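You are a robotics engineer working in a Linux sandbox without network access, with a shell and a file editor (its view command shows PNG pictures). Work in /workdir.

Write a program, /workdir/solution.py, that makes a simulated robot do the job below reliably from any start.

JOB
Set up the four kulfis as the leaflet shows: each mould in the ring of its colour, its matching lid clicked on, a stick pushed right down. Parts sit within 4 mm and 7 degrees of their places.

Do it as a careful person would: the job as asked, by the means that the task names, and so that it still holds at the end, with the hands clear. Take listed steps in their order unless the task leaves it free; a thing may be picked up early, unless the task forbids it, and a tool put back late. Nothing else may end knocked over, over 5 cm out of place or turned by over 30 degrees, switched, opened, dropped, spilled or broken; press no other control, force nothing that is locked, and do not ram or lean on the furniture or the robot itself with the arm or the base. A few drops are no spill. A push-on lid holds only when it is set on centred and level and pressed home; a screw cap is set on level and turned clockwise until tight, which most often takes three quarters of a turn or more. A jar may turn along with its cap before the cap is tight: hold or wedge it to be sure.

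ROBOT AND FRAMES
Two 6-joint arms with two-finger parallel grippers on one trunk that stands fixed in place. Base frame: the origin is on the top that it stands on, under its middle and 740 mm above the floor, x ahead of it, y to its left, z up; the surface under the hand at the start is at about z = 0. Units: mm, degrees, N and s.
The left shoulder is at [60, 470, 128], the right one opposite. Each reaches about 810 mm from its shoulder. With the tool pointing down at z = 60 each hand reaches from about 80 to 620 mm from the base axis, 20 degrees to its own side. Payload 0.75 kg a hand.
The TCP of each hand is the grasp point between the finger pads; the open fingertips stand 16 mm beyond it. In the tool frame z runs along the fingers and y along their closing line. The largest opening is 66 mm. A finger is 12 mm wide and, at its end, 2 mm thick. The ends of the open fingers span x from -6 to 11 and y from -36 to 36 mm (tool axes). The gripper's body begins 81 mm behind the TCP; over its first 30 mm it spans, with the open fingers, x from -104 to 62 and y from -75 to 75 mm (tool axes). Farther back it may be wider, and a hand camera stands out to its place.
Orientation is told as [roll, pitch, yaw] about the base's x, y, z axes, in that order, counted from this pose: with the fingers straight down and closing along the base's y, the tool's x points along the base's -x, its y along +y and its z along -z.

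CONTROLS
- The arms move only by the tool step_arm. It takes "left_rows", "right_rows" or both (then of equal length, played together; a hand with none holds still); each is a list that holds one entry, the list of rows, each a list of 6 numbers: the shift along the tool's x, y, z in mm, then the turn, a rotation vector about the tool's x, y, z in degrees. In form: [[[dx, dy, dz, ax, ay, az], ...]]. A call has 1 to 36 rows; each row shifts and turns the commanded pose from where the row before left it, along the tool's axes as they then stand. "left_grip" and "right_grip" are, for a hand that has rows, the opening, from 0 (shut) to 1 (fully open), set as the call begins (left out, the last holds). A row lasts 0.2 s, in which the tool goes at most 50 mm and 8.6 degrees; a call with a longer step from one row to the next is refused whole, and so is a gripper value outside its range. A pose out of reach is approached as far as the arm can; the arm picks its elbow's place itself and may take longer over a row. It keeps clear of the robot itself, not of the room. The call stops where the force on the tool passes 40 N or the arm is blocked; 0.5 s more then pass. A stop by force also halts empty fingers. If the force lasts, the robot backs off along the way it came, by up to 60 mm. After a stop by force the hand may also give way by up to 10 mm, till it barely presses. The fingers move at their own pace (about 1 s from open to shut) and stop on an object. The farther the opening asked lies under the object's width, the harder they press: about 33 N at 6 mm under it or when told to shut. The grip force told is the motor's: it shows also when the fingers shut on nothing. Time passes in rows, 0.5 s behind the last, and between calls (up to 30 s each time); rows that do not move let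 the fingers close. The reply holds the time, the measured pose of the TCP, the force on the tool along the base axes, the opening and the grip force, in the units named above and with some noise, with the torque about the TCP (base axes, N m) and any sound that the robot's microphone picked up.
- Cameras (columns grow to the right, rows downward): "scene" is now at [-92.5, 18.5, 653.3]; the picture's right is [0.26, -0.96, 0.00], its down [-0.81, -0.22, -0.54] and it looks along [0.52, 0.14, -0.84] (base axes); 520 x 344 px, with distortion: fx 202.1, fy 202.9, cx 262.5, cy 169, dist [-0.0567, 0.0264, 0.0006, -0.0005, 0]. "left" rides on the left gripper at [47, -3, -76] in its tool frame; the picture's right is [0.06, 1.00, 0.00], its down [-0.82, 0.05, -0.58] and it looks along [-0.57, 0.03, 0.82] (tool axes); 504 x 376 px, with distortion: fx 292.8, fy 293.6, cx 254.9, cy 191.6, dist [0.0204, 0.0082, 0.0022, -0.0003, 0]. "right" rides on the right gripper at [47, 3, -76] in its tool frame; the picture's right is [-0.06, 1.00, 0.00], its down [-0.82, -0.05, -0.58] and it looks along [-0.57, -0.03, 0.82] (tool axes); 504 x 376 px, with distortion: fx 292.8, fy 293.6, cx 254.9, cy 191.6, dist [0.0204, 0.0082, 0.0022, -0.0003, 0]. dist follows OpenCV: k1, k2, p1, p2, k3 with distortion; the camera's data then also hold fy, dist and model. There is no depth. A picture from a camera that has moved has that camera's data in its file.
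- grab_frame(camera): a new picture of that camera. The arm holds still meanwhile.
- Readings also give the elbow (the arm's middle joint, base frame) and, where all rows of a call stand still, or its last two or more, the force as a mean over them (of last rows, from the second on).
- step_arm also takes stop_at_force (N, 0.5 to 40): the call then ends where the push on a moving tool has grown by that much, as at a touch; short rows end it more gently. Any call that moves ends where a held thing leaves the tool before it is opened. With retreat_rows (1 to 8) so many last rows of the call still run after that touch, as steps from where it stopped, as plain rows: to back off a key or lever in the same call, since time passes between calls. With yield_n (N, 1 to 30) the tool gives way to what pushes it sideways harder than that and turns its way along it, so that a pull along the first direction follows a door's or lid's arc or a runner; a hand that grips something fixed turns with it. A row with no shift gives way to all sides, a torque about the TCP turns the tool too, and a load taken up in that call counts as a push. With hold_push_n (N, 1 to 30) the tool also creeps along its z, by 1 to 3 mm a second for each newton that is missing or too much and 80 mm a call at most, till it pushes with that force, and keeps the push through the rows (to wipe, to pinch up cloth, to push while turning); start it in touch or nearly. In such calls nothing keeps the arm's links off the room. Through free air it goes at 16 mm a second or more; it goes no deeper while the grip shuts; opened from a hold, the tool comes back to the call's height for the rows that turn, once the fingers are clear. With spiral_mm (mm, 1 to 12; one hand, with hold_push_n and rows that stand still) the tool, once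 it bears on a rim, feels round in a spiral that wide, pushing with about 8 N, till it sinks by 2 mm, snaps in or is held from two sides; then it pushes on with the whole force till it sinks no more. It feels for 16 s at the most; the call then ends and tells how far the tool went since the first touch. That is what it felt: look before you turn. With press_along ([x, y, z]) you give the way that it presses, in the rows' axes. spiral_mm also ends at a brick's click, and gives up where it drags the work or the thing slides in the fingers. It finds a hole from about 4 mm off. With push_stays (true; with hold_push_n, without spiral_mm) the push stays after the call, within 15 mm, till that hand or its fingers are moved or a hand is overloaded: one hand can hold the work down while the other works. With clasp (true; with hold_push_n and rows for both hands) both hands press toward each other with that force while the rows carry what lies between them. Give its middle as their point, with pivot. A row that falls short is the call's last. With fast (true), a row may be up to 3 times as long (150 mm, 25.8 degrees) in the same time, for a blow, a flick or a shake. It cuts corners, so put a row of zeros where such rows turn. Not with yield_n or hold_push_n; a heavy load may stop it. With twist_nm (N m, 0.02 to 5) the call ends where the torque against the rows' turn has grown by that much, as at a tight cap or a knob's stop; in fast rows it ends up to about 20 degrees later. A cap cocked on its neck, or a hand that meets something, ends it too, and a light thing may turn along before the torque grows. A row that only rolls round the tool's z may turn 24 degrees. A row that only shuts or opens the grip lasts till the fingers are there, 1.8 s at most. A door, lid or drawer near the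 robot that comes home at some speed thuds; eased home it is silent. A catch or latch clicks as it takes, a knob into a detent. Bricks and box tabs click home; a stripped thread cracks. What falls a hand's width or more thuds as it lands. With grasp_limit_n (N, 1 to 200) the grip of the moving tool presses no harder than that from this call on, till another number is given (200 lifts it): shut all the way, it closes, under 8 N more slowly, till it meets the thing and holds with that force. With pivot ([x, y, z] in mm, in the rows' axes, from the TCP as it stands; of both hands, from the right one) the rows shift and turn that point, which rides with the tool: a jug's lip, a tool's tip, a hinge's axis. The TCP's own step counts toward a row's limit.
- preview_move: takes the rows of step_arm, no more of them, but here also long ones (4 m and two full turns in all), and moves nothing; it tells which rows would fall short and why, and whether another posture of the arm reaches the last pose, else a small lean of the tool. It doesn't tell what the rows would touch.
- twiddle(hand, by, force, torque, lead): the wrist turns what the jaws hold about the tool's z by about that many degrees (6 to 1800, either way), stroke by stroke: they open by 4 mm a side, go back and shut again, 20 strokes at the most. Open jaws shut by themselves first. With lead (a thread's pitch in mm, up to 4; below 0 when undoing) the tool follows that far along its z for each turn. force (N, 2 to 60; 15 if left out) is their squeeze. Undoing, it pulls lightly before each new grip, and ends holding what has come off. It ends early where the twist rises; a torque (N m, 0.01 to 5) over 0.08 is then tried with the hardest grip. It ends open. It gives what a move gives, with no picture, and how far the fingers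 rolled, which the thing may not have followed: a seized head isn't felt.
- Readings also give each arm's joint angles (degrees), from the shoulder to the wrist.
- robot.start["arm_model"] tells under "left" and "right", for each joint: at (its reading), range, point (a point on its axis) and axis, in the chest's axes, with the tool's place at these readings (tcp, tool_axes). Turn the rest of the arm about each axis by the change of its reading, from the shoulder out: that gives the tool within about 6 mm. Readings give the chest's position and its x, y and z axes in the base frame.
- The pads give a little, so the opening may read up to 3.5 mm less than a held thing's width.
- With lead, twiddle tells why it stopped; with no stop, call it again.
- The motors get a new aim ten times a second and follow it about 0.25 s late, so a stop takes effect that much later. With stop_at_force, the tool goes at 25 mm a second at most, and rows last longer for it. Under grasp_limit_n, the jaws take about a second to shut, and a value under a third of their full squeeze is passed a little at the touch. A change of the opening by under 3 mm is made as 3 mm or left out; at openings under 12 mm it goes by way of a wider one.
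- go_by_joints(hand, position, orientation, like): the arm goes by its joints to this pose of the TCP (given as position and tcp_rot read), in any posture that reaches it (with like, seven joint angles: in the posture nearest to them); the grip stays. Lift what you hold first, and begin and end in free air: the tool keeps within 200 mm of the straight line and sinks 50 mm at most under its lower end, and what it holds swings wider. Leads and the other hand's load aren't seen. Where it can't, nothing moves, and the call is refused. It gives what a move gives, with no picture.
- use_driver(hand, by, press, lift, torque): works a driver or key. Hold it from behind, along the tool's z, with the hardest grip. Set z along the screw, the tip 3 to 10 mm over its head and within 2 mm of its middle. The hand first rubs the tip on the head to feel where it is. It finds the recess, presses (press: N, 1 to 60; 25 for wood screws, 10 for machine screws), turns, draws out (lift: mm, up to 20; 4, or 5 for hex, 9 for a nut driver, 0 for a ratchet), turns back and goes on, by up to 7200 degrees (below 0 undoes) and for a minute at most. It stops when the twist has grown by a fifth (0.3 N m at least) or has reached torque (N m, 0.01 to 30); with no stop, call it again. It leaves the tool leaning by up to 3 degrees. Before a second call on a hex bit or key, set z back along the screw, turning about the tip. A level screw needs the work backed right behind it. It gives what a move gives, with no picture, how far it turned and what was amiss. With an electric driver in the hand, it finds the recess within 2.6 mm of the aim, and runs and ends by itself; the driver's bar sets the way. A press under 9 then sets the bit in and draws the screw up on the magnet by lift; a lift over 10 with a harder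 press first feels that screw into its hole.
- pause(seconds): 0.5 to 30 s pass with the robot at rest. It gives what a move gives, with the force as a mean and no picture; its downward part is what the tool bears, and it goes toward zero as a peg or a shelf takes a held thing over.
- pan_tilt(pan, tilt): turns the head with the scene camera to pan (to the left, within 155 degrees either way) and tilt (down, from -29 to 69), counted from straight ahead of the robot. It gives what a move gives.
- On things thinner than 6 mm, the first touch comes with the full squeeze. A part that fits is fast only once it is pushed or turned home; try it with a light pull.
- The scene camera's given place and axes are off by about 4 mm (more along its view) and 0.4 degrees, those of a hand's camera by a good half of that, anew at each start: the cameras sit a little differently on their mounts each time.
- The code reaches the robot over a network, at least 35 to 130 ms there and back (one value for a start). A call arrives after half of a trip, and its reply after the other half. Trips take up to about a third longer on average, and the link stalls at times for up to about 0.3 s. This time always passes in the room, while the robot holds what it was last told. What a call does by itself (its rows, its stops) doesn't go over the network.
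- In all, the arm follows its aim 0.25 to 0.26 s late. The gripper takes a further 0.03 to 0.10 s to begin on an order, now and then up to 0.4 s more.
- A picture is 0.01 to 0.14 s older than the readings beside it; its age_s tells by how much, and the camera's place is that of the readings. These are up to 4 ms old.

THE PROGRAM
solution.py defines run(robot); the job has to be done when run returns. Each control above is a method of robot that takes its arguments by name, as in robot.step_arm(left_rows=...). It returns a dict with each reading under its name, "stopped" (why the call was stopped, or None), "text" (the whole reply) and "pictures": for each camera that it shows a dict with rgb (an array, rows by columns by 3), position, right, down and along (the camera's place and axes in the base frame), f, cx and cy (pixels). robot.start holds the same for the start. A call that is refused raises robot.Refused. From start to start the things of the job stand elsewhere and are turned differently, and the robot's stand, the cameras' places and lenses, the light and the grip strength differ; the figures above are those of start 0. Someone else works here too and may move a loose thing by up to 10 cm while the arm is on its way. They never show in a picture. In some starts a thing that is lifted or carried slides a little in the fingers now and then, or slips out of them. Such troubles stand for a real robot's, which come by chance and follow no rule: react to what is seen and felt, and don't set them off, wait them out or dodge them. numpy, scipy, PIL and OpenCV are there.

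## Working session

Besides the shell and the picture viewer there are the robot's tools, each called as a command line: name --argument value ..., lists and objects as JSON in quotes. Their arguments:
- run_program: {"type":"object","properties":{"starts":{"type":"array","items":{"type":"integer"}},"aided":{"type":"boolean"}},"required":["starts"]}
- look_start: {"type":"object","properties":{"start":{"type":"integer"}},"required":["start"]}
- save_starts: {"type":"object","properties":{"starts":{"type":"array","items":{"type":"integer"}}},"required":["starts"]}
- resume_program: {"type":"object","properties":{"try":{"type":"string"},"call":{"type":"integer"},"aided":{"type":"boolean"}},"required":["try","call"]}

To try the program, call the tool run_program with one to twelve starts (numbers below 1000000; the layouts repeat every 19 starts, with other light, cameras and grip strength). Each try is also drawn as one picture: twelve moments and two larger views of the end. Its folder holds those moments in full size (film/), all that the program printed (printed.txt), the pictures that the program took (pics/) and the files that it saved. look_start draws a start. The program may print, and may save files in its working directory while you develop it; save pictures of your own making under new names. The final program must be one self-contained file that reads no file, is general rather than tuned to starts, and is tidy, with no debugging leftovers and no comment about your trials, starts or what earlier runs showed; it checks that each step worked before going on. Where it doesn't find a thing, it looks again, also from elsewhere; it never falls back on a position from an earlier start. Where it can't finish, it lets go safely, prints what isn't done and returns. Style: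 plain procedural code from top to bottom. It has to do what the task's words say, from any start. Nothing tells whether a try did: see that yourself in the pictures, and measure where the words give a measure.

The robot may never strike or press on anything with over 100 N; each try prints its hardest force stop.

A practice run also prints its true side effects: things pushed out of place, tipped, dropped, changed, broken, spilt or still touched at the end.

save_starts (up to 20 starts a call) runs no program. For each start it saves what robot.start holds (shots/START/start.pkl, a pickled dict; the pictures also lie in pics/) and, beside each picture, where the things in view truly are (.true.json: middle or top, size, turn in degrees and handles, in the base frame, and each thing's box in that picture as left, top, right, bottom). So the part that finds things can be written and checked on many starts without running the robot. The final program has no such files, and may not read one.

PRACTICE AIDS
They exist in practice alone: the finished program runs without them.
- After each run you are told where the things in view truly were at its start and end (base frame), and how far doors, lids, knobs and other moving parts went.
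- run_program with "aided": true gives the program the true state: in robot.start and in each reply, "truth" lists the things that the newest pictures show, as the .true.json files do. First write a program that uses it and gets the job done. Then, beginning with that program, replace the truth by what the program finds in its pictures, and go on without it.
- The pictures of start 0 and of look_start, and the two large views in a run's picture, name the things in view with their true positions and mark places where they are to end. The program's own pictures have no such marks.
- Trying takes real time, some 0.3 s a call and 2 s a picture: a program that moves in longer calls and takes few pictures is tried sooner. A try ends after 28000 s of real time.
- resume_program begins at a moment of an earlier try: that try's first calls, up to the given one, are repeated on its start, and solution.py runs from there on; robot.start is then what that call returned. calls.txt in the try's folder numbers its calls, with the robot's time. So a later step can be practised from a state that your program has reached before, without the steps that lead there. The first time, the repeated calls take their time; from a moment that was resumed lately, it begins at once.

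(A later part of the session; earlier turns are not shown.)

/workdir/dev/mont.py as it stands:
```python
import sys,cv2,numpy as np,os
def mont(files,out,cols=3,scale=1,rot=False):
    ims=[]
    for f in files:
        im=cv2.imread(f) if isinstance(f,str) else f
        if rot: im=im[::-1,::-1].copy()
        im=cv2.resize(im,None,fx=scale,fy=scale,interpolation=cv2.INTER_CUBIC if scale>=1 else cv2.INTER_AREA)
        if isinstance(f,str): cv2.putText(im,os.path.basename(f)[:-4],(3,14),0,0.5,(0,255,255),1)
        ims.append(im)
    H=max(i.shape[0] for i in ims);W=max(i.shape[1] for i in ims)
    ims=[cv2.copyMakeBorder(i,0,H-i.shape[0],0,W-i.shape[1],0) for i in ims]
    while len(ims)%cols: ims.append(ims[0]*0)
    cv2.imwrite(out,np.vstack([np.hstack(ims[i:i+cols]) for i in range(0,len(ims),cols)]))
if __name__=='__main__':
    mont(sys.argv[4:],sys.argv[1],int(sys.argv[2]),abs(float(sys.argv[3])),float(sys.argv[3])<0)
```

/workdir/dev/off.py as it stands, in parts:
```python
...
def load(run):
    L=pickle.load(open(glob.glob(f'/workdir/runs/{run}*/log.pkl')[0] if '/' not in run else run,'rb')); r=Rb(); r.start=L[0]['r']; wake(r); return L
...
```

```bash
cd /workdir && for d in $(ls -d runs/* | tail -3); do echo $d; cut -c1-230 $d/log.txt | grep -v "anchor\|joint\|held\|down\|touch\|press" | head -34; done
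```

```text
runs/024_start6
#243 t0 RESUME 015_start6 243
#243 t0 ===== ('mould', 'pink') pink
#248 t449 route ('mould', 'pink') [352.25  29.39   7.89] tilt 13 0.1 left -10  seat None
#251 t457   pick look 50.0 [2.17 1.31 0.95] tilt 13.3 0.57 105
#253 t459   pick look 18.0 [-1.4  -0.75  0.21] tilt 12.7 0.60 106
#257 t464   gripped 44.9 [1.07 0.   1.13]
#275 t499   inspect ('mould', 'pink') [-1.22 -0.11 -0.9 ] tilt 0.5 0.80 100
runs/025_start1
#507 t0 RESUME 015_start1 507
#507 t0 ===== ('stick', 3) pink
#511 t891   heights [(array([528.27, -40.51,   7.59]), array([479.25,  63.51,   6.62]), np.float64(0.33), 165), (array([494.08, -48.62,  42.19]), array([487.34,  58.73,   1.5 ]), np.float64(0.87), 167)]
#511 t891 route ('stick', 3) [487.34  58.73   1.5 ] tilt 69 21.4 right 50 waist table (array([129.34, 180.66,   3.  ]), 90)
#514 t897   pick look 50.0 [-0.02 -0.23  0.01] tilt 69.3 0.95 73
#516 t899   pick look 18.0 [-0.46  0.2   0.  ] tilt 69.3 0.92 64
#524 t908   gripped 2.1 [ -4.28   0.   -13.69]
#532 t923 LOST ('stick', 3) 1.5
#533 t925 ===== ('stick', 3) pink
   !! #535 step_arm None {'heard': 'thud'}
#550 t958   heights [(array([ 116.94, -142.44,    3.02]), array([169.98, -40.41,   1.61]), np.float64(0.59), 249), (array([ 116.93, -142.43,    3.04]), array([169.97, -40.4 ,   1.58]), np.float64(0.58), 249)]
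#550 t958 route ('stick', 3) [169.98 -40.41   1.61] tilt 89 5.2 right -70  seat None
#553 t965   pick look 50.0 [-0.97  0.59  0.01] tilt 90.7 0.79 42
#555 t966   pick look 18.0 [ 1.31 -0.09  0.02] tilt 90.7 0.95 42
#564 t975   gripped 4.5 [-2.87  0.    5.54]
#590 t1018   inspect ('stick', 3) [ 0.81 -0.14  0.11] tilt 0.1 0.79 28
runs/026_start18
#369 t0 RESUME 015_start18 369
#369 t0 ===== ('stick', 3) brown
   !! #372 step_arm stopped in row 29 (right hand): the arm was blocked; the commanded pose is now the measured one {'stopped in row 29 (right hand)': 'the arm was blocked; the commanded pose is now the measured one'}
#385 t708 route ('stick', 3) [ 486.86 -202.44    2.01] tilt 5 3.8 right 60  seat None
#388 t714   pick look 50.0 [ 1.99 -4.8   2.78] tilt 4.7 0.93 59
   !! #389 step_arm stopped in row 20 (right hand): the arm was blocked; the commanded pose is now the measured one {'stopped in row 20 (right hand)': 'the arm was blocked; the commanded pose is now the measured one'}
#389 t719 NO APPROACH 1
   !! #390 step_arm stopped in row 28 (right hand): the arm was blocked; the commanded pose is now the measured one {'stopped in row 28 (right hand)': 'the arm was blocked; the commanded pose is now the measured one'}
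   !! #391 step_arm stopped in row 12 (right hand): the force on the tool passed its limit at 49 N (the readings are from after the stop); the commanded pose is now the measured one {'stopped in row 12 (right hand)': 'the force on
   !! #392 step_arm stopped in row 3 (right hand): the force on the tool passed its limit at 49 N (the readings are from after the stop); the commanded pose is now the measured one {'stopped in row 3 (right hand)': 'the force on t
   !! #393 step_arm stopped in row 3 (right hand): the force on the tool passed its limit at 50 N (the readings are from after the stop); the commanded pose is now the measured one {'stopped in row 3 (right hand)': 'the force on t
   !! #394 step_arm stopped in row 4 (right hand): the force on the tool passed its limit at 58 N (the readings are from after the stop); the commanded pose is now the measured one {'stopped in row 4 (right hand)': 'the force on t
   !! #395 step_arm stopped in row 6 (right hand): the force on the tool passed its limit at 44 N (the readings are from after the stop); the commanded pose is now the measured one {'stopped in row 6 (right hand)': 'the force on t
   !! #396 step_arm None {'right hand out of reach, approached as far as the arm can': "row 5 (row 5: the arm would meet the robot's body; short by 38.0 mm and 5.0 degrees)"}
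#399 t742 route ('stick', 3) [ 370.95 -305.36    8.33] tilt 1 3.5 right 60  seat None
   !! #401 step_arm stopped in row 4 (right hand): the force on the tool passed its limit at 49 N (the readings are from after the stop); the commanded pose is now the measured one {'stopped in row 4 (right hand)': 'the force on t
#401 t746 NO APPROACH 0
   !! #402 step_arm stopped in row 3 (right hand): the force on the tool passed its limit at 48 N (the readings are from after the stop); the commanded pose is now the measured one {'stopped in row 3 (right hand)': 'the force on t
   !! #403 step_arm None {'right hand out of reach, approached as far as the arm can': "row 5 (row 5: the arm would meet the robot's body; short by 5.0 mm and 1.0 degrees)"}
   !! #404 step_arm None {'right hand out of reach, approached as far as the arm can': "row 1 (row 1: the arm would meet the robot's body; short by 34.0 mm and 7.0 degrees)"}
   !! #405 step_arm None {'right hand out of reach, approached as far as the arm can': "row 1 (row 1: the arm would meet the robot's body; short by 35.0 mm and 7.0 degrees)"}
   !! #406 step_arm None {'right hand out of reach, approached as far as the arm can': "row 1 (row 1: the arm would meet the robot's body; short by 35.0 mm and 7.0 degrees)"}
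   !! #407 step_arm None {'right hand out of reach, approached as far as the arm can': "row 1 (row 1: the arm would meet the robot's body; short by 36.0 mm and 7.0 degrees)"}
   !! #408 step_arm None {'right hand out of reach, approached as far as the arm can': "row 1 (row 1: the arm would meet the robot's body; short by 36.0 mm and 7.0 degrees)"}
   !! #409 step_arm None {'right hand out of reach, approached as far as the arm can': "row 1 (row 1: the arm would meet the robot's body; short by 35.0 mm and 7.0 degrees)"}
   !! #410 step_arm None {'right hand out of reach, approached as far as the arm can': "row 1 (row 1: the arm would meet the robot's body; short by 35.0 mm and 7.0 degrees)"}
   !! #411 step_arm None {'right hand out of reach, approached as far as the arm can': "row 1 (row 1: the arm would meet the robot's body; short by 36.0 mm and 7.0 degrees)"}
   !! #412 step_arm None {'right hand out of reach, approached as far as the arm can': "row 1 (row 1: the arm would meet the robot's body; short by 35.0 mm and 7.0 degrees)"}
   !! #413 step_arm None {'right hand out of reach, approached as far as the arm can': "row 1 (row 1: the arm would meet the robot's body; short by 34.0 mm and 7.0 degrees)"}
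   !! #414 step_arm None {'right hand out of reach, approached as far as the arm can': "row 1 (row 1: the arm would meet the robot's body; short by 34.0 mm and 7.0 degrees)"}
   !! #415 step_arm None {'right hand out of reach, approached as far as the arm can': "row 1 (row 1: the arm would meet the robot's body; short by 35.0 mm and 7.0 degrees)"}
   !! #416 step_arm None {'right hand out of reach, approached as far as the arm can': "row 1 (row 1: the arm would meet the robot's body; short by 36.0 mm and 7.0 degrees)"}
   !! #417 step_arm None {'right hand out of reach, approached as far as the arm can': "row 1 (row 1: the arm would meet the robot's body; short by 35.0 mm and 7.0 degrees)"}
   !! #418 step_arm None {'right hand out of reach, approached as far as the arm can': "row 1 (row 1: the arm would meet the robot's body; short by 34.0 mm and 7.0 degrees)"}
```

```bash
cd /workdir && ./py - <<'E'
from off import *
L=load('026_start18')
for i in range(366,398):
    e=L[i]; r=e['r']
    if e['call']=='grab_frame': print(i,'pic',e['kw']['camera'],[(t['name'],t['centre']) for t in r.get('truth',[]) if 'board' in t['name']]); continue
    h='right' if 'right_rows' in e['kw'] else 'left'
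    print(i,h,len(e['kw'][h+'_rows'][0]),'q',np.delete(r[h+'_joint angles'],2),'pos',r[h+'_position'],'F',r[h+'_force'],'cmd',L[i+1]['arms'][h]['command'],'bias',L[i+1]['arms'][h]['bias'].round(1),(r['stopped'] or '')[:40])
E
```

```text
366 right 2 q [ 31.5   1.3  90.3   7.3  71.1 -22.3] pos [410.2, -226.9, 228.9] F [2.9, 1.5, 0.3] cmd [ 31.2    0.53  90.93   7.24  70.73 -22.06] bias [-0.   0.3  1.6  0.2 -0.3  0.5] 
367 pic right [('stick board', [395.0, -255.0, 17.0])]
368 right 7 q [ 42.9  13.9 102.  -20.2  38.3  -5.7] pos [448.0, -167.4, 101.0] F [-0.8, -0.2, 0.7] cmd [ 42.8   14.   103.35 -20.24  37.27  -5.39] bias [-0.   0.3  1.6  0.2 -0.3  0.5] 
369 pic right [('stick board', [395.0, -255.0, 17.0])]
370 right 3 q [ 40.8  69.7   1.8 -49.5 114.8 -86.5] pos [562.3, -218.9, 133.8] F [2.9, 2.5, 1.3] cmd [ 43.05  14.04 102.45 -20.23  37.29  -5.8 ] bias [-0.   0.3  1.6  0.2 -0.3  0.5] 
371 pic right [('stick board', [392.0, -261.0, 17.0])]
372 right 29 q [ 44.   71.5   1.7 -50.6 109.8 -94.9] pos [563.8, -184.9, 119.1] F [-0.9, 1.4, -0.6] cmd [ 44.   71.5   1.7 -50.6 109.8 -94.9] bias [-0.   0.3  1.6  0.2 -0.3  0.5] stopped in row 29 (right hand): the arm 
373 right 17 q [ 44.   71.6   1.9 -50.5 109.7 -94.9] pos [563.9, -184.9, 117.7] F [-3.0, -2.9, -1.5] cmd [ 44.   71.6   1.9 -50.5 109.7 -94.9] bias [-0.   0.3  1.6  0.2 -0.3  0.5] 
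374 right 20 q [ 44.   68.7   2.2 -49.  108.4 -89.5] pos [566.1, -179.4, 141.6] F [1.1, 0.7, -0.1] cmd [ 44.   68.7   2.2 -49.  108.4 -89.5] bias [-0.   0.3  1.6  0.2 -0.3  0.5] 
375 right 15 q [ 43.8  61.7   4.6 -42.  107.2 -82.5] pos [559.8, -167.7, 184.7] F [1.2, 1.7, 0.0] cmd [ 43.8  61.7   4.6 -42.  107.2 -82.5] bias [-0.   0.3  1.6  0.2 -0.3  0.5] 
376 right 18 q [ 36.7  60.8   1.9  -1.9 120.6  -4.9] pos [501.0, -148.2, 161.0] F [0.5, 0.2, -0.8] cmd [36.55 18.09 82.88  0.19 63.75  1.65] bias [-0.   0.3  1.6  0.2 -0.3  0.5] 
377 pic right [('stick board', [392.0, -261.0, 17.0])]
378 right 7 q [ 14.6  54.1   1.6  29.2 126.8 -21.7] pos [529.8, -267.0, 241.7] F [-2.1, -0.8, -3.9] cmd [ 14.72  22.86  59.8   23.59  97.12 -36.23] bias [-0.   0.3  1.6  0.2 -0.3  0.5] 
379 pic right [('stick board', [392.0, -261.0, 17.0]), ('mould board', [394.0, 309.0, 5.0])]
380 right 6 q [ 19.4  54.    1.6  30.9 126.8 -37.6] pos [508.2, -225.2, 244.3] F [-1.3, -0.1, -3.2] cmd [ 20.29  23.19  59.29  22.06 104.29 -53.1 ] bias [-0.   0.3  1.6  0.2 -0.3  0.5] 
381 pic right [('stick board', [392.0, -261.0, 17.0]), ('mould board', [394.0, 309.0, 5.0])]
382 right 4 q [ 19.8  57.    1.5  21.9 126.9 -46.5] pos [524.6, -239.8, 209.7] F [0.3, -1.1, 2.6] cmd [ 20.35  34.48  47.77  16.97 104.3  -55.42] bias [-0.   0.3  1.6  0.2 -0.3  0.5] 
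383 pic right [('stick board', [392.0, -261.0, 17.0]), ('mould board', [394.0, 309.0, 5.0])]
384 right 3 q [ 19.8  57.    1.5  21.9 126.9 -46.5] pos [524.5, -239.7, 209.4] F [-0.1, -0.3, 1.8] cmd [ 20.63  34.29  48.77  16.9  103.53 -55.67] bias [-0.   0.3  1.6  0.2 -0.3  0.5] 
385 pic right [('stick board', [392.0, -261.0, 17.0]), ('mould board', [394.0, 309.0, 5.0])]
386 right 2 q [ 19.8  57.    1.5  21.9 126.9 -46.5] pos [524.4, -239.4, 209.0] F [-0.1, -0.6, 1.1] cmd [ 20.63  34.29  48.77  16.9  103.53 -55.67] bias [-0.   0.3  1.6  0.2 -0.3  0.5] 
387 right 15 q [ 55.   64.8   2.  -65.2 126.8 -92.1] pos [459.7, -152.9, 210.9] F [2.7, 3.1, 2.6] cmd [ 57.04  43.63  61.48 -53.8  101.24 -58.78] bias [  1.1 -12.2  36.4   6.9 -15.4  20.1] 
388 pic right [('stick board', [392.0, -261.0, 17.0])]
389 right 20 q [ 55.   64.9   1.9 -65.2 126.8 -92.1] pos [459.8, -153.0, 210.9] F [2.5, 2.2, 0.3] cmd [ 55.   64.9   1.9 -65.2 126.8 -92.1] bias [  1.1 -12.2  36.4   6.9 -15.4  20.1] stopped in row 20 (right hand): the arm 
390 right 28 q [ 29.3  70.    1.3  11.5 126.8   3.5] pos [500.7, -185.6, 84.3] F [-2.2, -1.3, -1.9] cmd [ 29.3  70.    1.3  11.5 126.8   3.5] bias [  1.1 -12.2  36.4   6.9 -15.4  20.1] stopped in row 28 (right hand): the arm 
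391 right 12 q [ 34.  -13.5 132.9   6.6  32.9  18.5] pos [336.8, -267.9, 110.1] F [5.6, 2.1, 0.9] cmd [ 34.1  -13.59 133.01   6.46  32.81  18.77] bias [  1.1 -12.2  36.4   6.9 -15.4  20.1] stopped in row 12 (right hand): the forc
392 right 16 q [ 34.7 -18.6 136.7   7.2  27.4  22.1] pos [332.0, -267.6, 125.6] F [3.6, 2.7, 0.5] cmd [ 34.72 -18.63 136.83   7.16  27.3   22.21] bias [  1.1 -12.2  36.4   6.9 -15.4  20.1] stopped in row 3 (right hand): the force
393 right 16 q [ 35.2 -23.  140.5   7.9  21.2  25. ] pos [328.8, -268.3, 139.6] F [3.8, 2.9, 0.6] cmd [ 35.17 -23.1  140.62   8.05  21.1   24.87] bias [  1.1 -12.2  36.4   6.9 -15.4  20.1] stopped in row 3 (right hand): the force
394 right 5 q [ 34.9 -21.4 137.8   7.1  27.6  19.7] pos [326.2, -270.4, 134.7] F [4.9, 3.4, 1.7] cmd [ 34.93 -21.45 137.86   6.96  27.59  19.86] bias [  1.1 -12.2  36.4   6.9 -15.4  20.1] stopped in row 4 (right hand): the force
395 right 7 q [ 40.8 -20.7 139.9  -8.9  30.8  11.1] pos [306.7, -278.1, 111.1] F [0.7, 1.3, -1.5] cmd [ 40.75 -20.7  139.98  -8.83  30.73  11.02] bias [  1.1 -12.2  36.4   6.9 -15.4  20.1] stopped in row 6 (right hand): the force
396 right 25 q [ 40.9 -33.3 164.5  -1.2  22.4  24.9] pos [211.7, -340.4, 34.8] F [1.0, 0.5, 0.5] cmd [ 41.11 -33.35 164.61  -1.57  22.36  25.47] bias [  1.1 -12.2  36.4   6.9 -15.4  20.1] 
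397 right 18 q [ 11.3   1.5 120.5  37.   64.7 -24.6] pos [350.3, -301.0, 100.1] F [-2.3, -0.1, -0.1] cmd [ 11.69   1.31 119.09  36.67  64.93 -24.21] bias [  1.1 -12.2  36.4   6.9 -15.4  20.1] 
```

View /workdir/runs/026_start18/film.png

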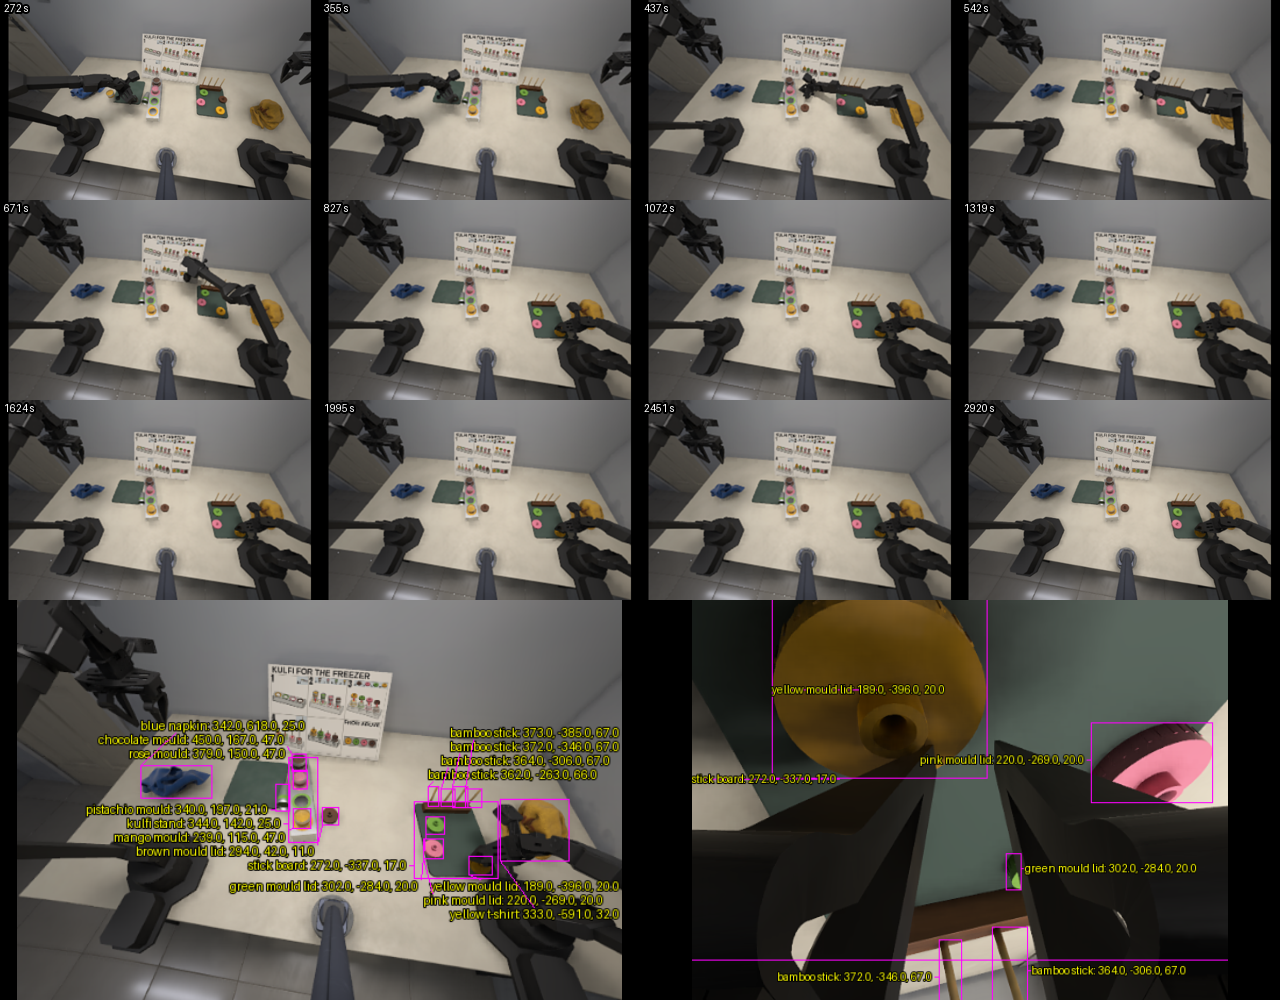

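```bash
cd /workdir; wc -l src/*; cat dev/build.sh; cat dev/final.py
```

```text
  194 src/p1_base.py
  134 src/p2_motion.py
  337 src/p3_vision.py
  167 src/p4_plan.py
   77 src/p5_calibrate.py
  277 src/p6_find.py
  206 src/p7_grasp.py
  299 src/p8_handle.py
  167 src/p9_run.py
 1858 total
#!/bin/bash
# no argument: final program (say() lines stripped); else with dev log and the given test files
cd /workdir
if [ -n "$1" ]; then cat src/p*.py dev/devlog.py "$@" > solution.py; else python3 dev/final.py; fi
cat src/p*.py dev/devlog.py > dev/lib.py
python3 -m py_compile solution.py; python3 -m pyflakes solution.py 2>/dev/null | head
"""Build the final solution.py from src: say() lines are removed."""
import glob, re
pieces = []
for f in sorted(glob.glob('/workdir/src/p*.py')):
    lines = [l for l in open(f).read().strip('\n').split('\n') if not re.match(r'\s*(if [^:]*: )?say\(', l)]
    pieces.append('\n'.join(lines))
text = '\n\n\n'.join(pieces) + '\n'
assert 'say(' not in text
open('/workdir/solution.py', 'w').write(text)
print(len(text.split('\n')), 'lines; longest', max(map(len, text.split('\n'))))
```

```bash
cd /workdir; cat src/p1_base.py src/p2_motion.py
```

```text
"""Set up four kulfis: every mould into its ring, then the lids clicked on, then the sticks pushed down.

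Millimetres, degrees, newtons. A part's pose is its foot (middle of its underside) and its up axis.
A hand's pose is the middle between its fingertips and the tool's axes.
"""
import cv2
import numpy as np
from scipy.optimize import least_squares
from scipy.spatial import cKDTree
from scipy.spatial.transform import Rotation

# ---------------------------------------------------------------- the robot

HANDS = ("left", "right")
OTHER = {"left": "right", "right": "left"}
MIRROR = {"left": -1.0, "right": 1.0}
UPPER_ARM, ELBOW_BEND, FOREARM, WRIST_TO_TCP = 305.94, 11.31, 300.0, 199.7
JOINT_LOW = np.array([-100.0, -75.0, 24.0, -150.0, 18.0, -168.0])
JOINT_HIGH = np.array([120.0, 64.0, 150.0, 150.0, 121.0, 168.0])
TIP_IN_TOOL = np.array([3.5, 0.0, 16.0])
FULL_GAP = 66.0
TOOL_DOWN = np.diag([-1.0, 1.0, -1.0])
UP = np.array([0.0, 0.0, 1.0])
LENS = ("f", "fy", "cx", "cy", "dist")
FINGERTIP_EDGES = np.array([[(4.8, 2.5, -1.0), (9.0, 10.5, -21.0), (-1, 0, 0)],        # from, to, way into the finger
                            [(3.5, 0.0, -0.1), (-3.5, 0.0, 0.2), (0, 1, 0)],
                            [(-5.9, 0.0, -2.5), (-9.0, 0.0, -21.0), (1, 0, 0)]])
SAG = np.array([0.0, 0.155, 0.17, 0.0, 0.4, 0.0])             # degrees a joint gives per N m of its own weight
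STICTION = np.array([0.26, 0.2, 0.42, 0.12, 0.15, 0.2])       # degrees a moving joint trails its command
STIFFNESS = np.array([3.6, 3.6, 4.8, 1.4, 1.4, 0.8])          # N m for each degree that a joint is held back
STICTION_PER_NM = np.array([0.0, 0.07, 0.0, 0.0, 0.0, 0.0])

# ---------------------------------------------------------------- the kit

COLOURS = ("yellow", "green", "pink", "brown")                # in their order along the stand
STICKS = [("stick", number) for number in range(4)]           # the other parts are named (kind, colour)
RING_PITCH, RING_OUTER, RING_INNER = 72.0, 29.85, 21.8
STAND_HALF, STAND_TOP, BOARD_TOP = np.array([150.0, 40.0]), 49.0, 9.0
RAIL_TOP = 33.0
LEAFLET_SLOPE, LEAFLET_HALF = 60.0, 222.0
KEEP_OUT = dict(foot=np.array([470.0, 0.0, 0.0]), half=500.0)         # stands for the leaflet till that is seen
LEAFLET_DISCS = [(68.5, -90.0 - 28.8 * i, 0.0) for i in range(4)]     # its lids from above: up the sheet, across it
WALL_AHEAD, WALL_RIGHT, WALL_LEFT = 680.0, -620.0, 770.0      # the walls stand no nearer than this
HEIGHT = {"mould": 80.0, "lid": 21.0, "stick": 115.0}
PIVOT = {"mould": 58.0, "lid": 12.0, "stick": 70.0, "stand": STAND_TOP, "ring": 0.0, "fingers": 0.0}   # best-seen height
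SOLIDS = {      # from height, to height, radius below, radius above
    "mould": [(0.0, 65.0, 15.5, 23.0), (65.0, 80.0, 23.0, 23.0)], "lid": [(0.0, 12.0, 27.0, 27.0), (12.0, 21.0, 8.0, 8.0)],
    "stick": [(0.0, 115.0, 3.0, 3.0)], "socket": [(0.0, RAIL_TOP, 19.0, 19.0)],
    "pole": [(0.0, 700.0, 35.0, 35.0)], "base": [(0.0, 40.0, 110.0, 110.0), (40.0, 170.0, 70.0, 70.0)],
}
PROFILES = {    # corners from foot to top: radius, height, whether the next face is coloured, whether the corner shows
    "mould": [(0.0, 0.0, 0, 0), (15.5, 0.0, 0, 1), (21.4, 52.1, 1, 1), (22.9, 65.0, 0, 1), (22.9, 80.0, 0, 0),
              (21.8, 80.0, 0, 0), (21.8, 76.0, 0, 0)],
    "lid": [(3.3, 12.0, 1, 0), (3.3, 8.5, 1, 1), (23.8, 8.5, 1, 1), (23.8, 0.0, 1, 1), (26.4, 0.0, 1, 1),
            (26.6, 12.5, 1, 1), (8.0, 12.5, 1, 1), (8.0, 21.0, 1, 1), (5.3, 21.0, 1, 1), (3.8, 16.5, 0, 0)],
    "stick": [(0.0, 0.0, 1, 0), (1.6, 0.0, 1, 0), (3.0, 3.0, 1, 0), (3.0, 112.0, 1, 0), (1.6, 115.0, 1, 0),
              (0.0, 115.0, 1, 0)],
}
OUTSIDE = {"mould": 9.0, "lid": 25.0, "stick": -1.0}       # edges beyond this radius stand against the background
TINTS = {       # hue, its half width, and the least saturation, in log-ratio colour space
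    "yellow": (-77.0, 15.0, 0.36), "green": (-118.0, 25.0, 0.22), "pink": (26.0, 28.0, 0.12),
    "brown": (-36.0, 28.0, 0.15), "wood": (-64.0, 17.0, 0.18),
}
SUPPORT = {"stand": 0.6, "mould": 0.62, "lid": 0.66, "stick": 0.78}   # the least share of found edges for a sighting
EDGES = {"stand": 170, "mould": 85, "lid": 80, "stick": 45}           # and the least number of edge points in view
HOME = {"mould": 7.0, "lid": 79.5, "stick": 19.5}                     # the height of each part's foot when it is home
MOUTH = {"mould": STAND_TOP, "lid": 87.0, "stick": 100.5}              # the height at which its foot goes in
GRASP = {       # height of the fingers' lowest corner, their reach past the axis, the width there, lift at the goal
    "mould": (59.0, 12.0, 45.8, 80.0), "lid": (14.0, 6.0, 16.0, 45.0), "stick": (93.0, 6.0, 6.0, 115.0),
}
WAIST = {"mould": (22.0, 38.0), "stick": (57.0, 6.0)}                 # height and width of a grasp for tight places
SKIRT_TOP, SKIRT_WIDTH = 11.5, 53.0                                   # an upturned lid is taken by its skirt
DESCENT = {"mould": (43, 34, 20, 8), "lid": (87, 83, 80.5), "stick": (100, 96, 91, 70, 45, 26, 19)}    # heights of the foot
COCKED = 12.0                                                         # how far a part leans that is caught askew in its seat
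SIGHT_RANGE, STAND_OFF, NUDGE = 520.0, 50.0, 44.0
RELAY_COST, HAND_OVER_COST = 7.0, 14.0
TILTS = np.arange(-170.0, 181.0, 10.0)
TABLE_SPOTS = [(380, 520), (380, 300), (250, 400), (420, -330), (420, -120), (280, -220), (240, 580), (240, 220),
               (260, -400), (260, -40), (420, 90), (190, 90), (430, 660), (180, -220), (170, 330), (400, -500)]

arms = {}       # per hand: command, readings and calibration
world = {}      # the robot, the last reply and all that has been seen


# ---------------------------------------------------------------- geometry

def unit(v):
    v = np.asarray(v, float)
    return v / np.maximum(np.linalg.norm(v, axis=-1, keepdims=True), 1e-9)


def length(v):
    return np.linalg.norm(v, axis=-1)


def angle(a, b):
    return np.degrees(np.arccos(np.clip((unit(a) * unit(b)).sum(-1), -1, 1)))


def turn(vector):
    return Rotation.from_rotvec(vector, degrees=True).as_matrix()


def turn_vector(matrix):
    return Rotation.from_matrix(matrix).as_rotvec(degrees=True)


def about(axis, degrees):
    """Rotation matrices about base axis 0, 1 or 2, for any array of angles."""
    a = np.radians(np.asarray(degrees, float))
    i, j = (axis + 1) % 3, (axis + 2) % 3
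    m = np.zeros(a.shape + (3, 3))
    m[..., axis, axis] = 1
    m[..., i, i] = m[..., j, j] = np.cos(a)
    m[..., j, i], m[..., i, j] = np.sin(a), -np.sin(a)
    return m


def frame_of(axis):
    """Axes whose z is the given direction."""
    z = unit(axis)
    x = unit(np.cross([0.0, 1.0, 0.0], z) if abs(z[2]) > 0.7 else np.cross(UP, z))
    return np.stack([x, np.cross(z, x), z], -1)


def spokes(count):
    a = np.arange(count) * 2 * np.pi / count
    return np.c_[np.cos(a), np.sin(a), np.zeros(count)]


# ---------------------------------------------------------------- kinematics

def shoulder(hand):
    return np.array([60.0, -470.0 * MIRROR[hand], 127.9])


def chain(hand, q):
    """TCP, tool axes, and the point and axis of every joint."""
    s = MIRROR[hand]
    waist = about(2, s * q[..., 0])
    elbow = shoulder(hand) + (waist @ about(1, q[..., 1] + ELBOW_BEND))[..., 2] * UPPER_ARM
    forearm = waist @ about(1, q[..., 1] + q[..., 2])
    wrist = elbow + forearm[..., 2] * FOREARM
    rolled = forearm @ about(2, s * q[..., 3])
    tool = rolled @ about(1, q[..., 4]) @ about(2, s * q[..., 5])
    base = np.broadcast_to(shoulder(hand), wrist.shape)
    points = np.stack([base, base, elbow, wrist, wrist, wrist], -2)
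    axes = np.stack([s * waist[..., 2], waist[..., 1], waist[..., 1],
                     s * forearm[..., 2], rolled[..., 1], s * tool[..., 2]], -2)
    return wrist + tool[..., 2] * WRIST_TO_TCP, tool, points, axes


def solve_joints(hand, tcp, tool):
    """Joint angles for TCP poses, elbow up; NaN where the arm is too short."""
    s = MIRROR[hand]
    w = tcp - tool[..., 2] * WRIST_TO_TCP - shoulder(hand)
    d = length(w)
    with np.errstate(invalid="ignore"):
        lift = np.degrees(np.arccos((UPPER_ARM ** 2 + d * d - FOREARM ** 2) / (2 * UPPER_ARM * d)))
        fold = np.degrees(np.arccos((d * d - UPPER_ARM ** 2 - FOREARM ** 2) / (2 * UPPER_ARM * FOREARM)))
    heading = np.degrees(np.arctan2(w[..., 1], w[..., 0]))
    lean = angle(w, UP) - lift
    m = np.swapaxes(about(2, heading) @ about(1, lean + fold), -1, -2) @ tool
    wrist = np.degrees([s * np.arctan2(m[..., 1, 2], m[..., 0, 2]), np.arccos(np.clip(m[..., 2, 2], -1, 1)),
                        s * np.arctan2(m[..., 2, 1], -m[..., 2, 0])])
    return np.stack([s * heading, lean - ELBOW_BEND, fold + ELBOW_BEND, *wrist], -1)


def hand_pose(hand, q=None):
    """Where the fingertips truly are at these joint readings (default: the present ones)."""
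    arm = arms[hand]
    tcp, tool = chain(hand, (arm["q"] if q is None else q) + arm["zero"])[:2]
    return tcp + tool @ arm["tip"], tool


def joints_for(hand, tip, tool):
    arm = arms[hand]
    return solve_joints(hand, tip - tool @ arm["tip"], tool) - arm["zero"]


def joint_margin(q):
    """Degrees to the nearest limit of the range in use; negative where out of it."""
    return np.nan_to_num(np.minimum(q - JOINT_LOW, JOINT_HIGH - q).min(-1), nan=-99.0)


def weight_torques(hand, q):
    tcp, tool, points, axes = chain(hand, q)
    torques = np.zeros(6)
    for mass, centre, joints in ((0.8, (points[1] + points[2]) / 2, 2), (0.75, (points[2] + points[3]) / 2, 4),
                                 (0.9, points[3] + tool[:, 2] * 70, 6)):
        torques[:joints] -= np.cross(axes, centre - points)[:joints, 2] * mass * 9.81e-3
    return torques


# ---------------------------------------------------------------- motion

def take_readings(reply):
    world["reply"] = reply
    world["heard"] += str(reply.get("heard", ""))
    for hand in HANDS:
        tool = Rotation.from_euler("xyz", reply[hand + "_tcp_rot"], degrees=True).as_matrix() @ TOOL_DOWN
        q = solve_joints(hand, np.array(reply[hand + "_position"], float), tool)
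        told = np.delete(np.array(reply[hand + "_joint angles"], float), 2)
        arms[hand]["q"] = q if np.abs(q - told).max() < 1.5 else told
        arms[hand]["gap"] = reply[hand + "_finger_gap"]
        arms[hand]["force"] = np.array(reply.get(hand + "_mean force", reply[hand + "_force"]), float)


def sag(hand, q):
    return -SAG * weight_torques(hand, q)


def stiction(hand, q):
    return STICTION + STICTION_PER_NM * np.abs(weight_torques(hand, q))


def send(hand, commands, **options):
    """Play joint commands as rows. True if the call ran through."""
    arm = arms[hand]
    tcp, tool = chain(hand, np.array([arm["command"], *commands]))[:2]
    back = np.swapaxes(tool[:-1], 1, 2)
    rows = np.c_[(back @ np.diff(tcp, axis=0)[..., None])[..., 0], turn_vector(back @ tool[1:])]
    reply = world["robot"].step_arm(**{hand + "_rows": [rows.tolist()]}, **options)
    take_readings(reply)
    arm["command"] = np.array(commands[-1])
    if reply["stopped"] or any("out of reach" in key for key in reply):
        arm["command"] = arm["q"].copy()
        return False
    return True


def follow(hand, path, speed=36.0, rest=0):
    """Go through joint poses at up to speed mm a row, leading each joint by its sag and friction."""
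    arm = arms[hand]
    began = previous = arm["q"]
    command, rows = arm["command"], []
    for q in path:
        way = np.clip((q - previous) / 0.08, -1, 1)
        goal = q + sag(hand, q) + arm["bias"] + way * stiction(hand, q)
        tcp, tool = chain(hand, np.linspace(command, goal, 9))[:2]
        turned = length(turn_vector(np.swapaxes(tool[:-1], 1, 2) @ tool[1:])).max()
        count = int(max(length(np.diff(tcp, axis=0)).max() * 8 / speed, turned * 8 / 7.5)) + 1
        rows += list(np.linspace(command, goal, count + 1)[1:])
        began, previous, command = previous, q, goal
    rows += [command] * rest
    for first in range(0, len(rows), 36):
        if not send(hand, rows[first:first + 36]):
            return False
    arm["moved"] = np.where((arm["q"] - began) * way > 0, arm["q"] - began, 0.0)
    return True


def learn_bias(hand):
    """After a move in free air: take over what the sag and friction model has missed."""
    arm = arms[hand]
    q, moved = arm["q"], arm["moved"]
    lead, band = arm["command"] - q - sag(hand, q), stiction(hand, q)
    slid = np.abs(moved) > 0.12
    seen = np.where(slid, lead - np.sign(moved) * band, np.clip(arm["bias"], lead - band, lead + band))
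    arm["bias"] += 0.6 * (seen - arm["bias"])


def settle(hand, tip, tool, within, tries, point=np.zeros(3), height_counts=True):
    """Bring a point that rides on the hand onto its goal, by the joint readings. Returns how far off it is left."""
    for attempt in range(tries + 1):
        now, axes = hand_pose(hand)
        off = now + axes @ point - tip - tool @ point
        allowed = UP * np.clip(off[2], -2.5, 5.0) * (not height_counts)
        left = length(off - allowed)
        there = left < within and length(turn_vector(axes @ tool.T)) < within + 0.7
        if there or attempt == tries or length(arms[hand]["force"]) > 14:
            break
        goal = joints_for(hand, tip + allowed, tool)
        if np.isnan(goal).any() or not follow(hand, [goal], 12.0):
            return np.inf
        learn_bias(hand)
    return left


def straight(hand, tip, tool, step=12.0):
    """Joint poses along the straight line from the hand to this pose."""
    now, axes = hand_pose(hand)
    twist = turn_vector(tool @ axes.T)
    count = int(max(length(tip - now) / step, length(twist) / 6)) + 1
    t = np.linspace(0, 1, count + 1)[1:, None]
    return joints_for(hand, now + (tip - now) * t, turn(twist * t) @ axes)


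def slide(hand, tip, tool, speed=12.0):
    path = straight(hand, tip, tool, speed * 0.7)
    return not np.isnan(path).any() and follow(hand, path, speed)


def grip(hand, gap, **options):
    arm = arms[hand]
    send(hand, [arm["command"]] * 2, **{hand + "_grip": float(np.clip(gap / FULL_GAP, 0, 1))}, **options)
    for _ in range(4):
        before = arm["gap"]
        if abs(before - gap) < 1.0:
            break
        send(hand, [arm["command"]])
        if abs(arm["gap"] - before) < 0.3:
            break
    return arm["gap"]


def wake(robot):
    """The first command is the level pose, from which the soft arms have sagged a little."""
    world.clear()
    world.update(robot=robot, white={}, stand=None, calibration=np.zeros(27), parts={}, sockets=[], seated={},
                 done=set(), lost={}, goes={}, heard="", leaflet=KEEP_OUT)
    for hand in HANDS:
        arms[hand] = dict(zero=np.zeros(6), tip=TIP_IN_TOOL.copy(), bias=np.zeros(6), moved=np.zeros(6), held=None,
                          planned=[], offering=False, failed=[])
    take_readings(robot.start)
    for hand in HANDS:
        arm = arms[hand]
        tcp, tool = chain(hand, arm["q"])[:2]
        picture = robot.start["pictures"][hand]
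        axes = np.array([picture["right"], picture["down"], picture["along"]]).T
        arm["mount"] = (tool.T @ (picture["position"] - tcp), turn(turn_vector(tool.T @ axes)))
        arm["given mount"] = arm["mount"]
        arm["lens"] = {key: picture[key] for key in LENS}
        arm["command"] = arm["q"] + sag(hand, arm["q"])
        if length(turn_vector(tool @ TOOL_DOWN)) < 3:
            arm["command"] = solve_joints(hand, tcp + UP * 9, TOOL_DOWN)
```

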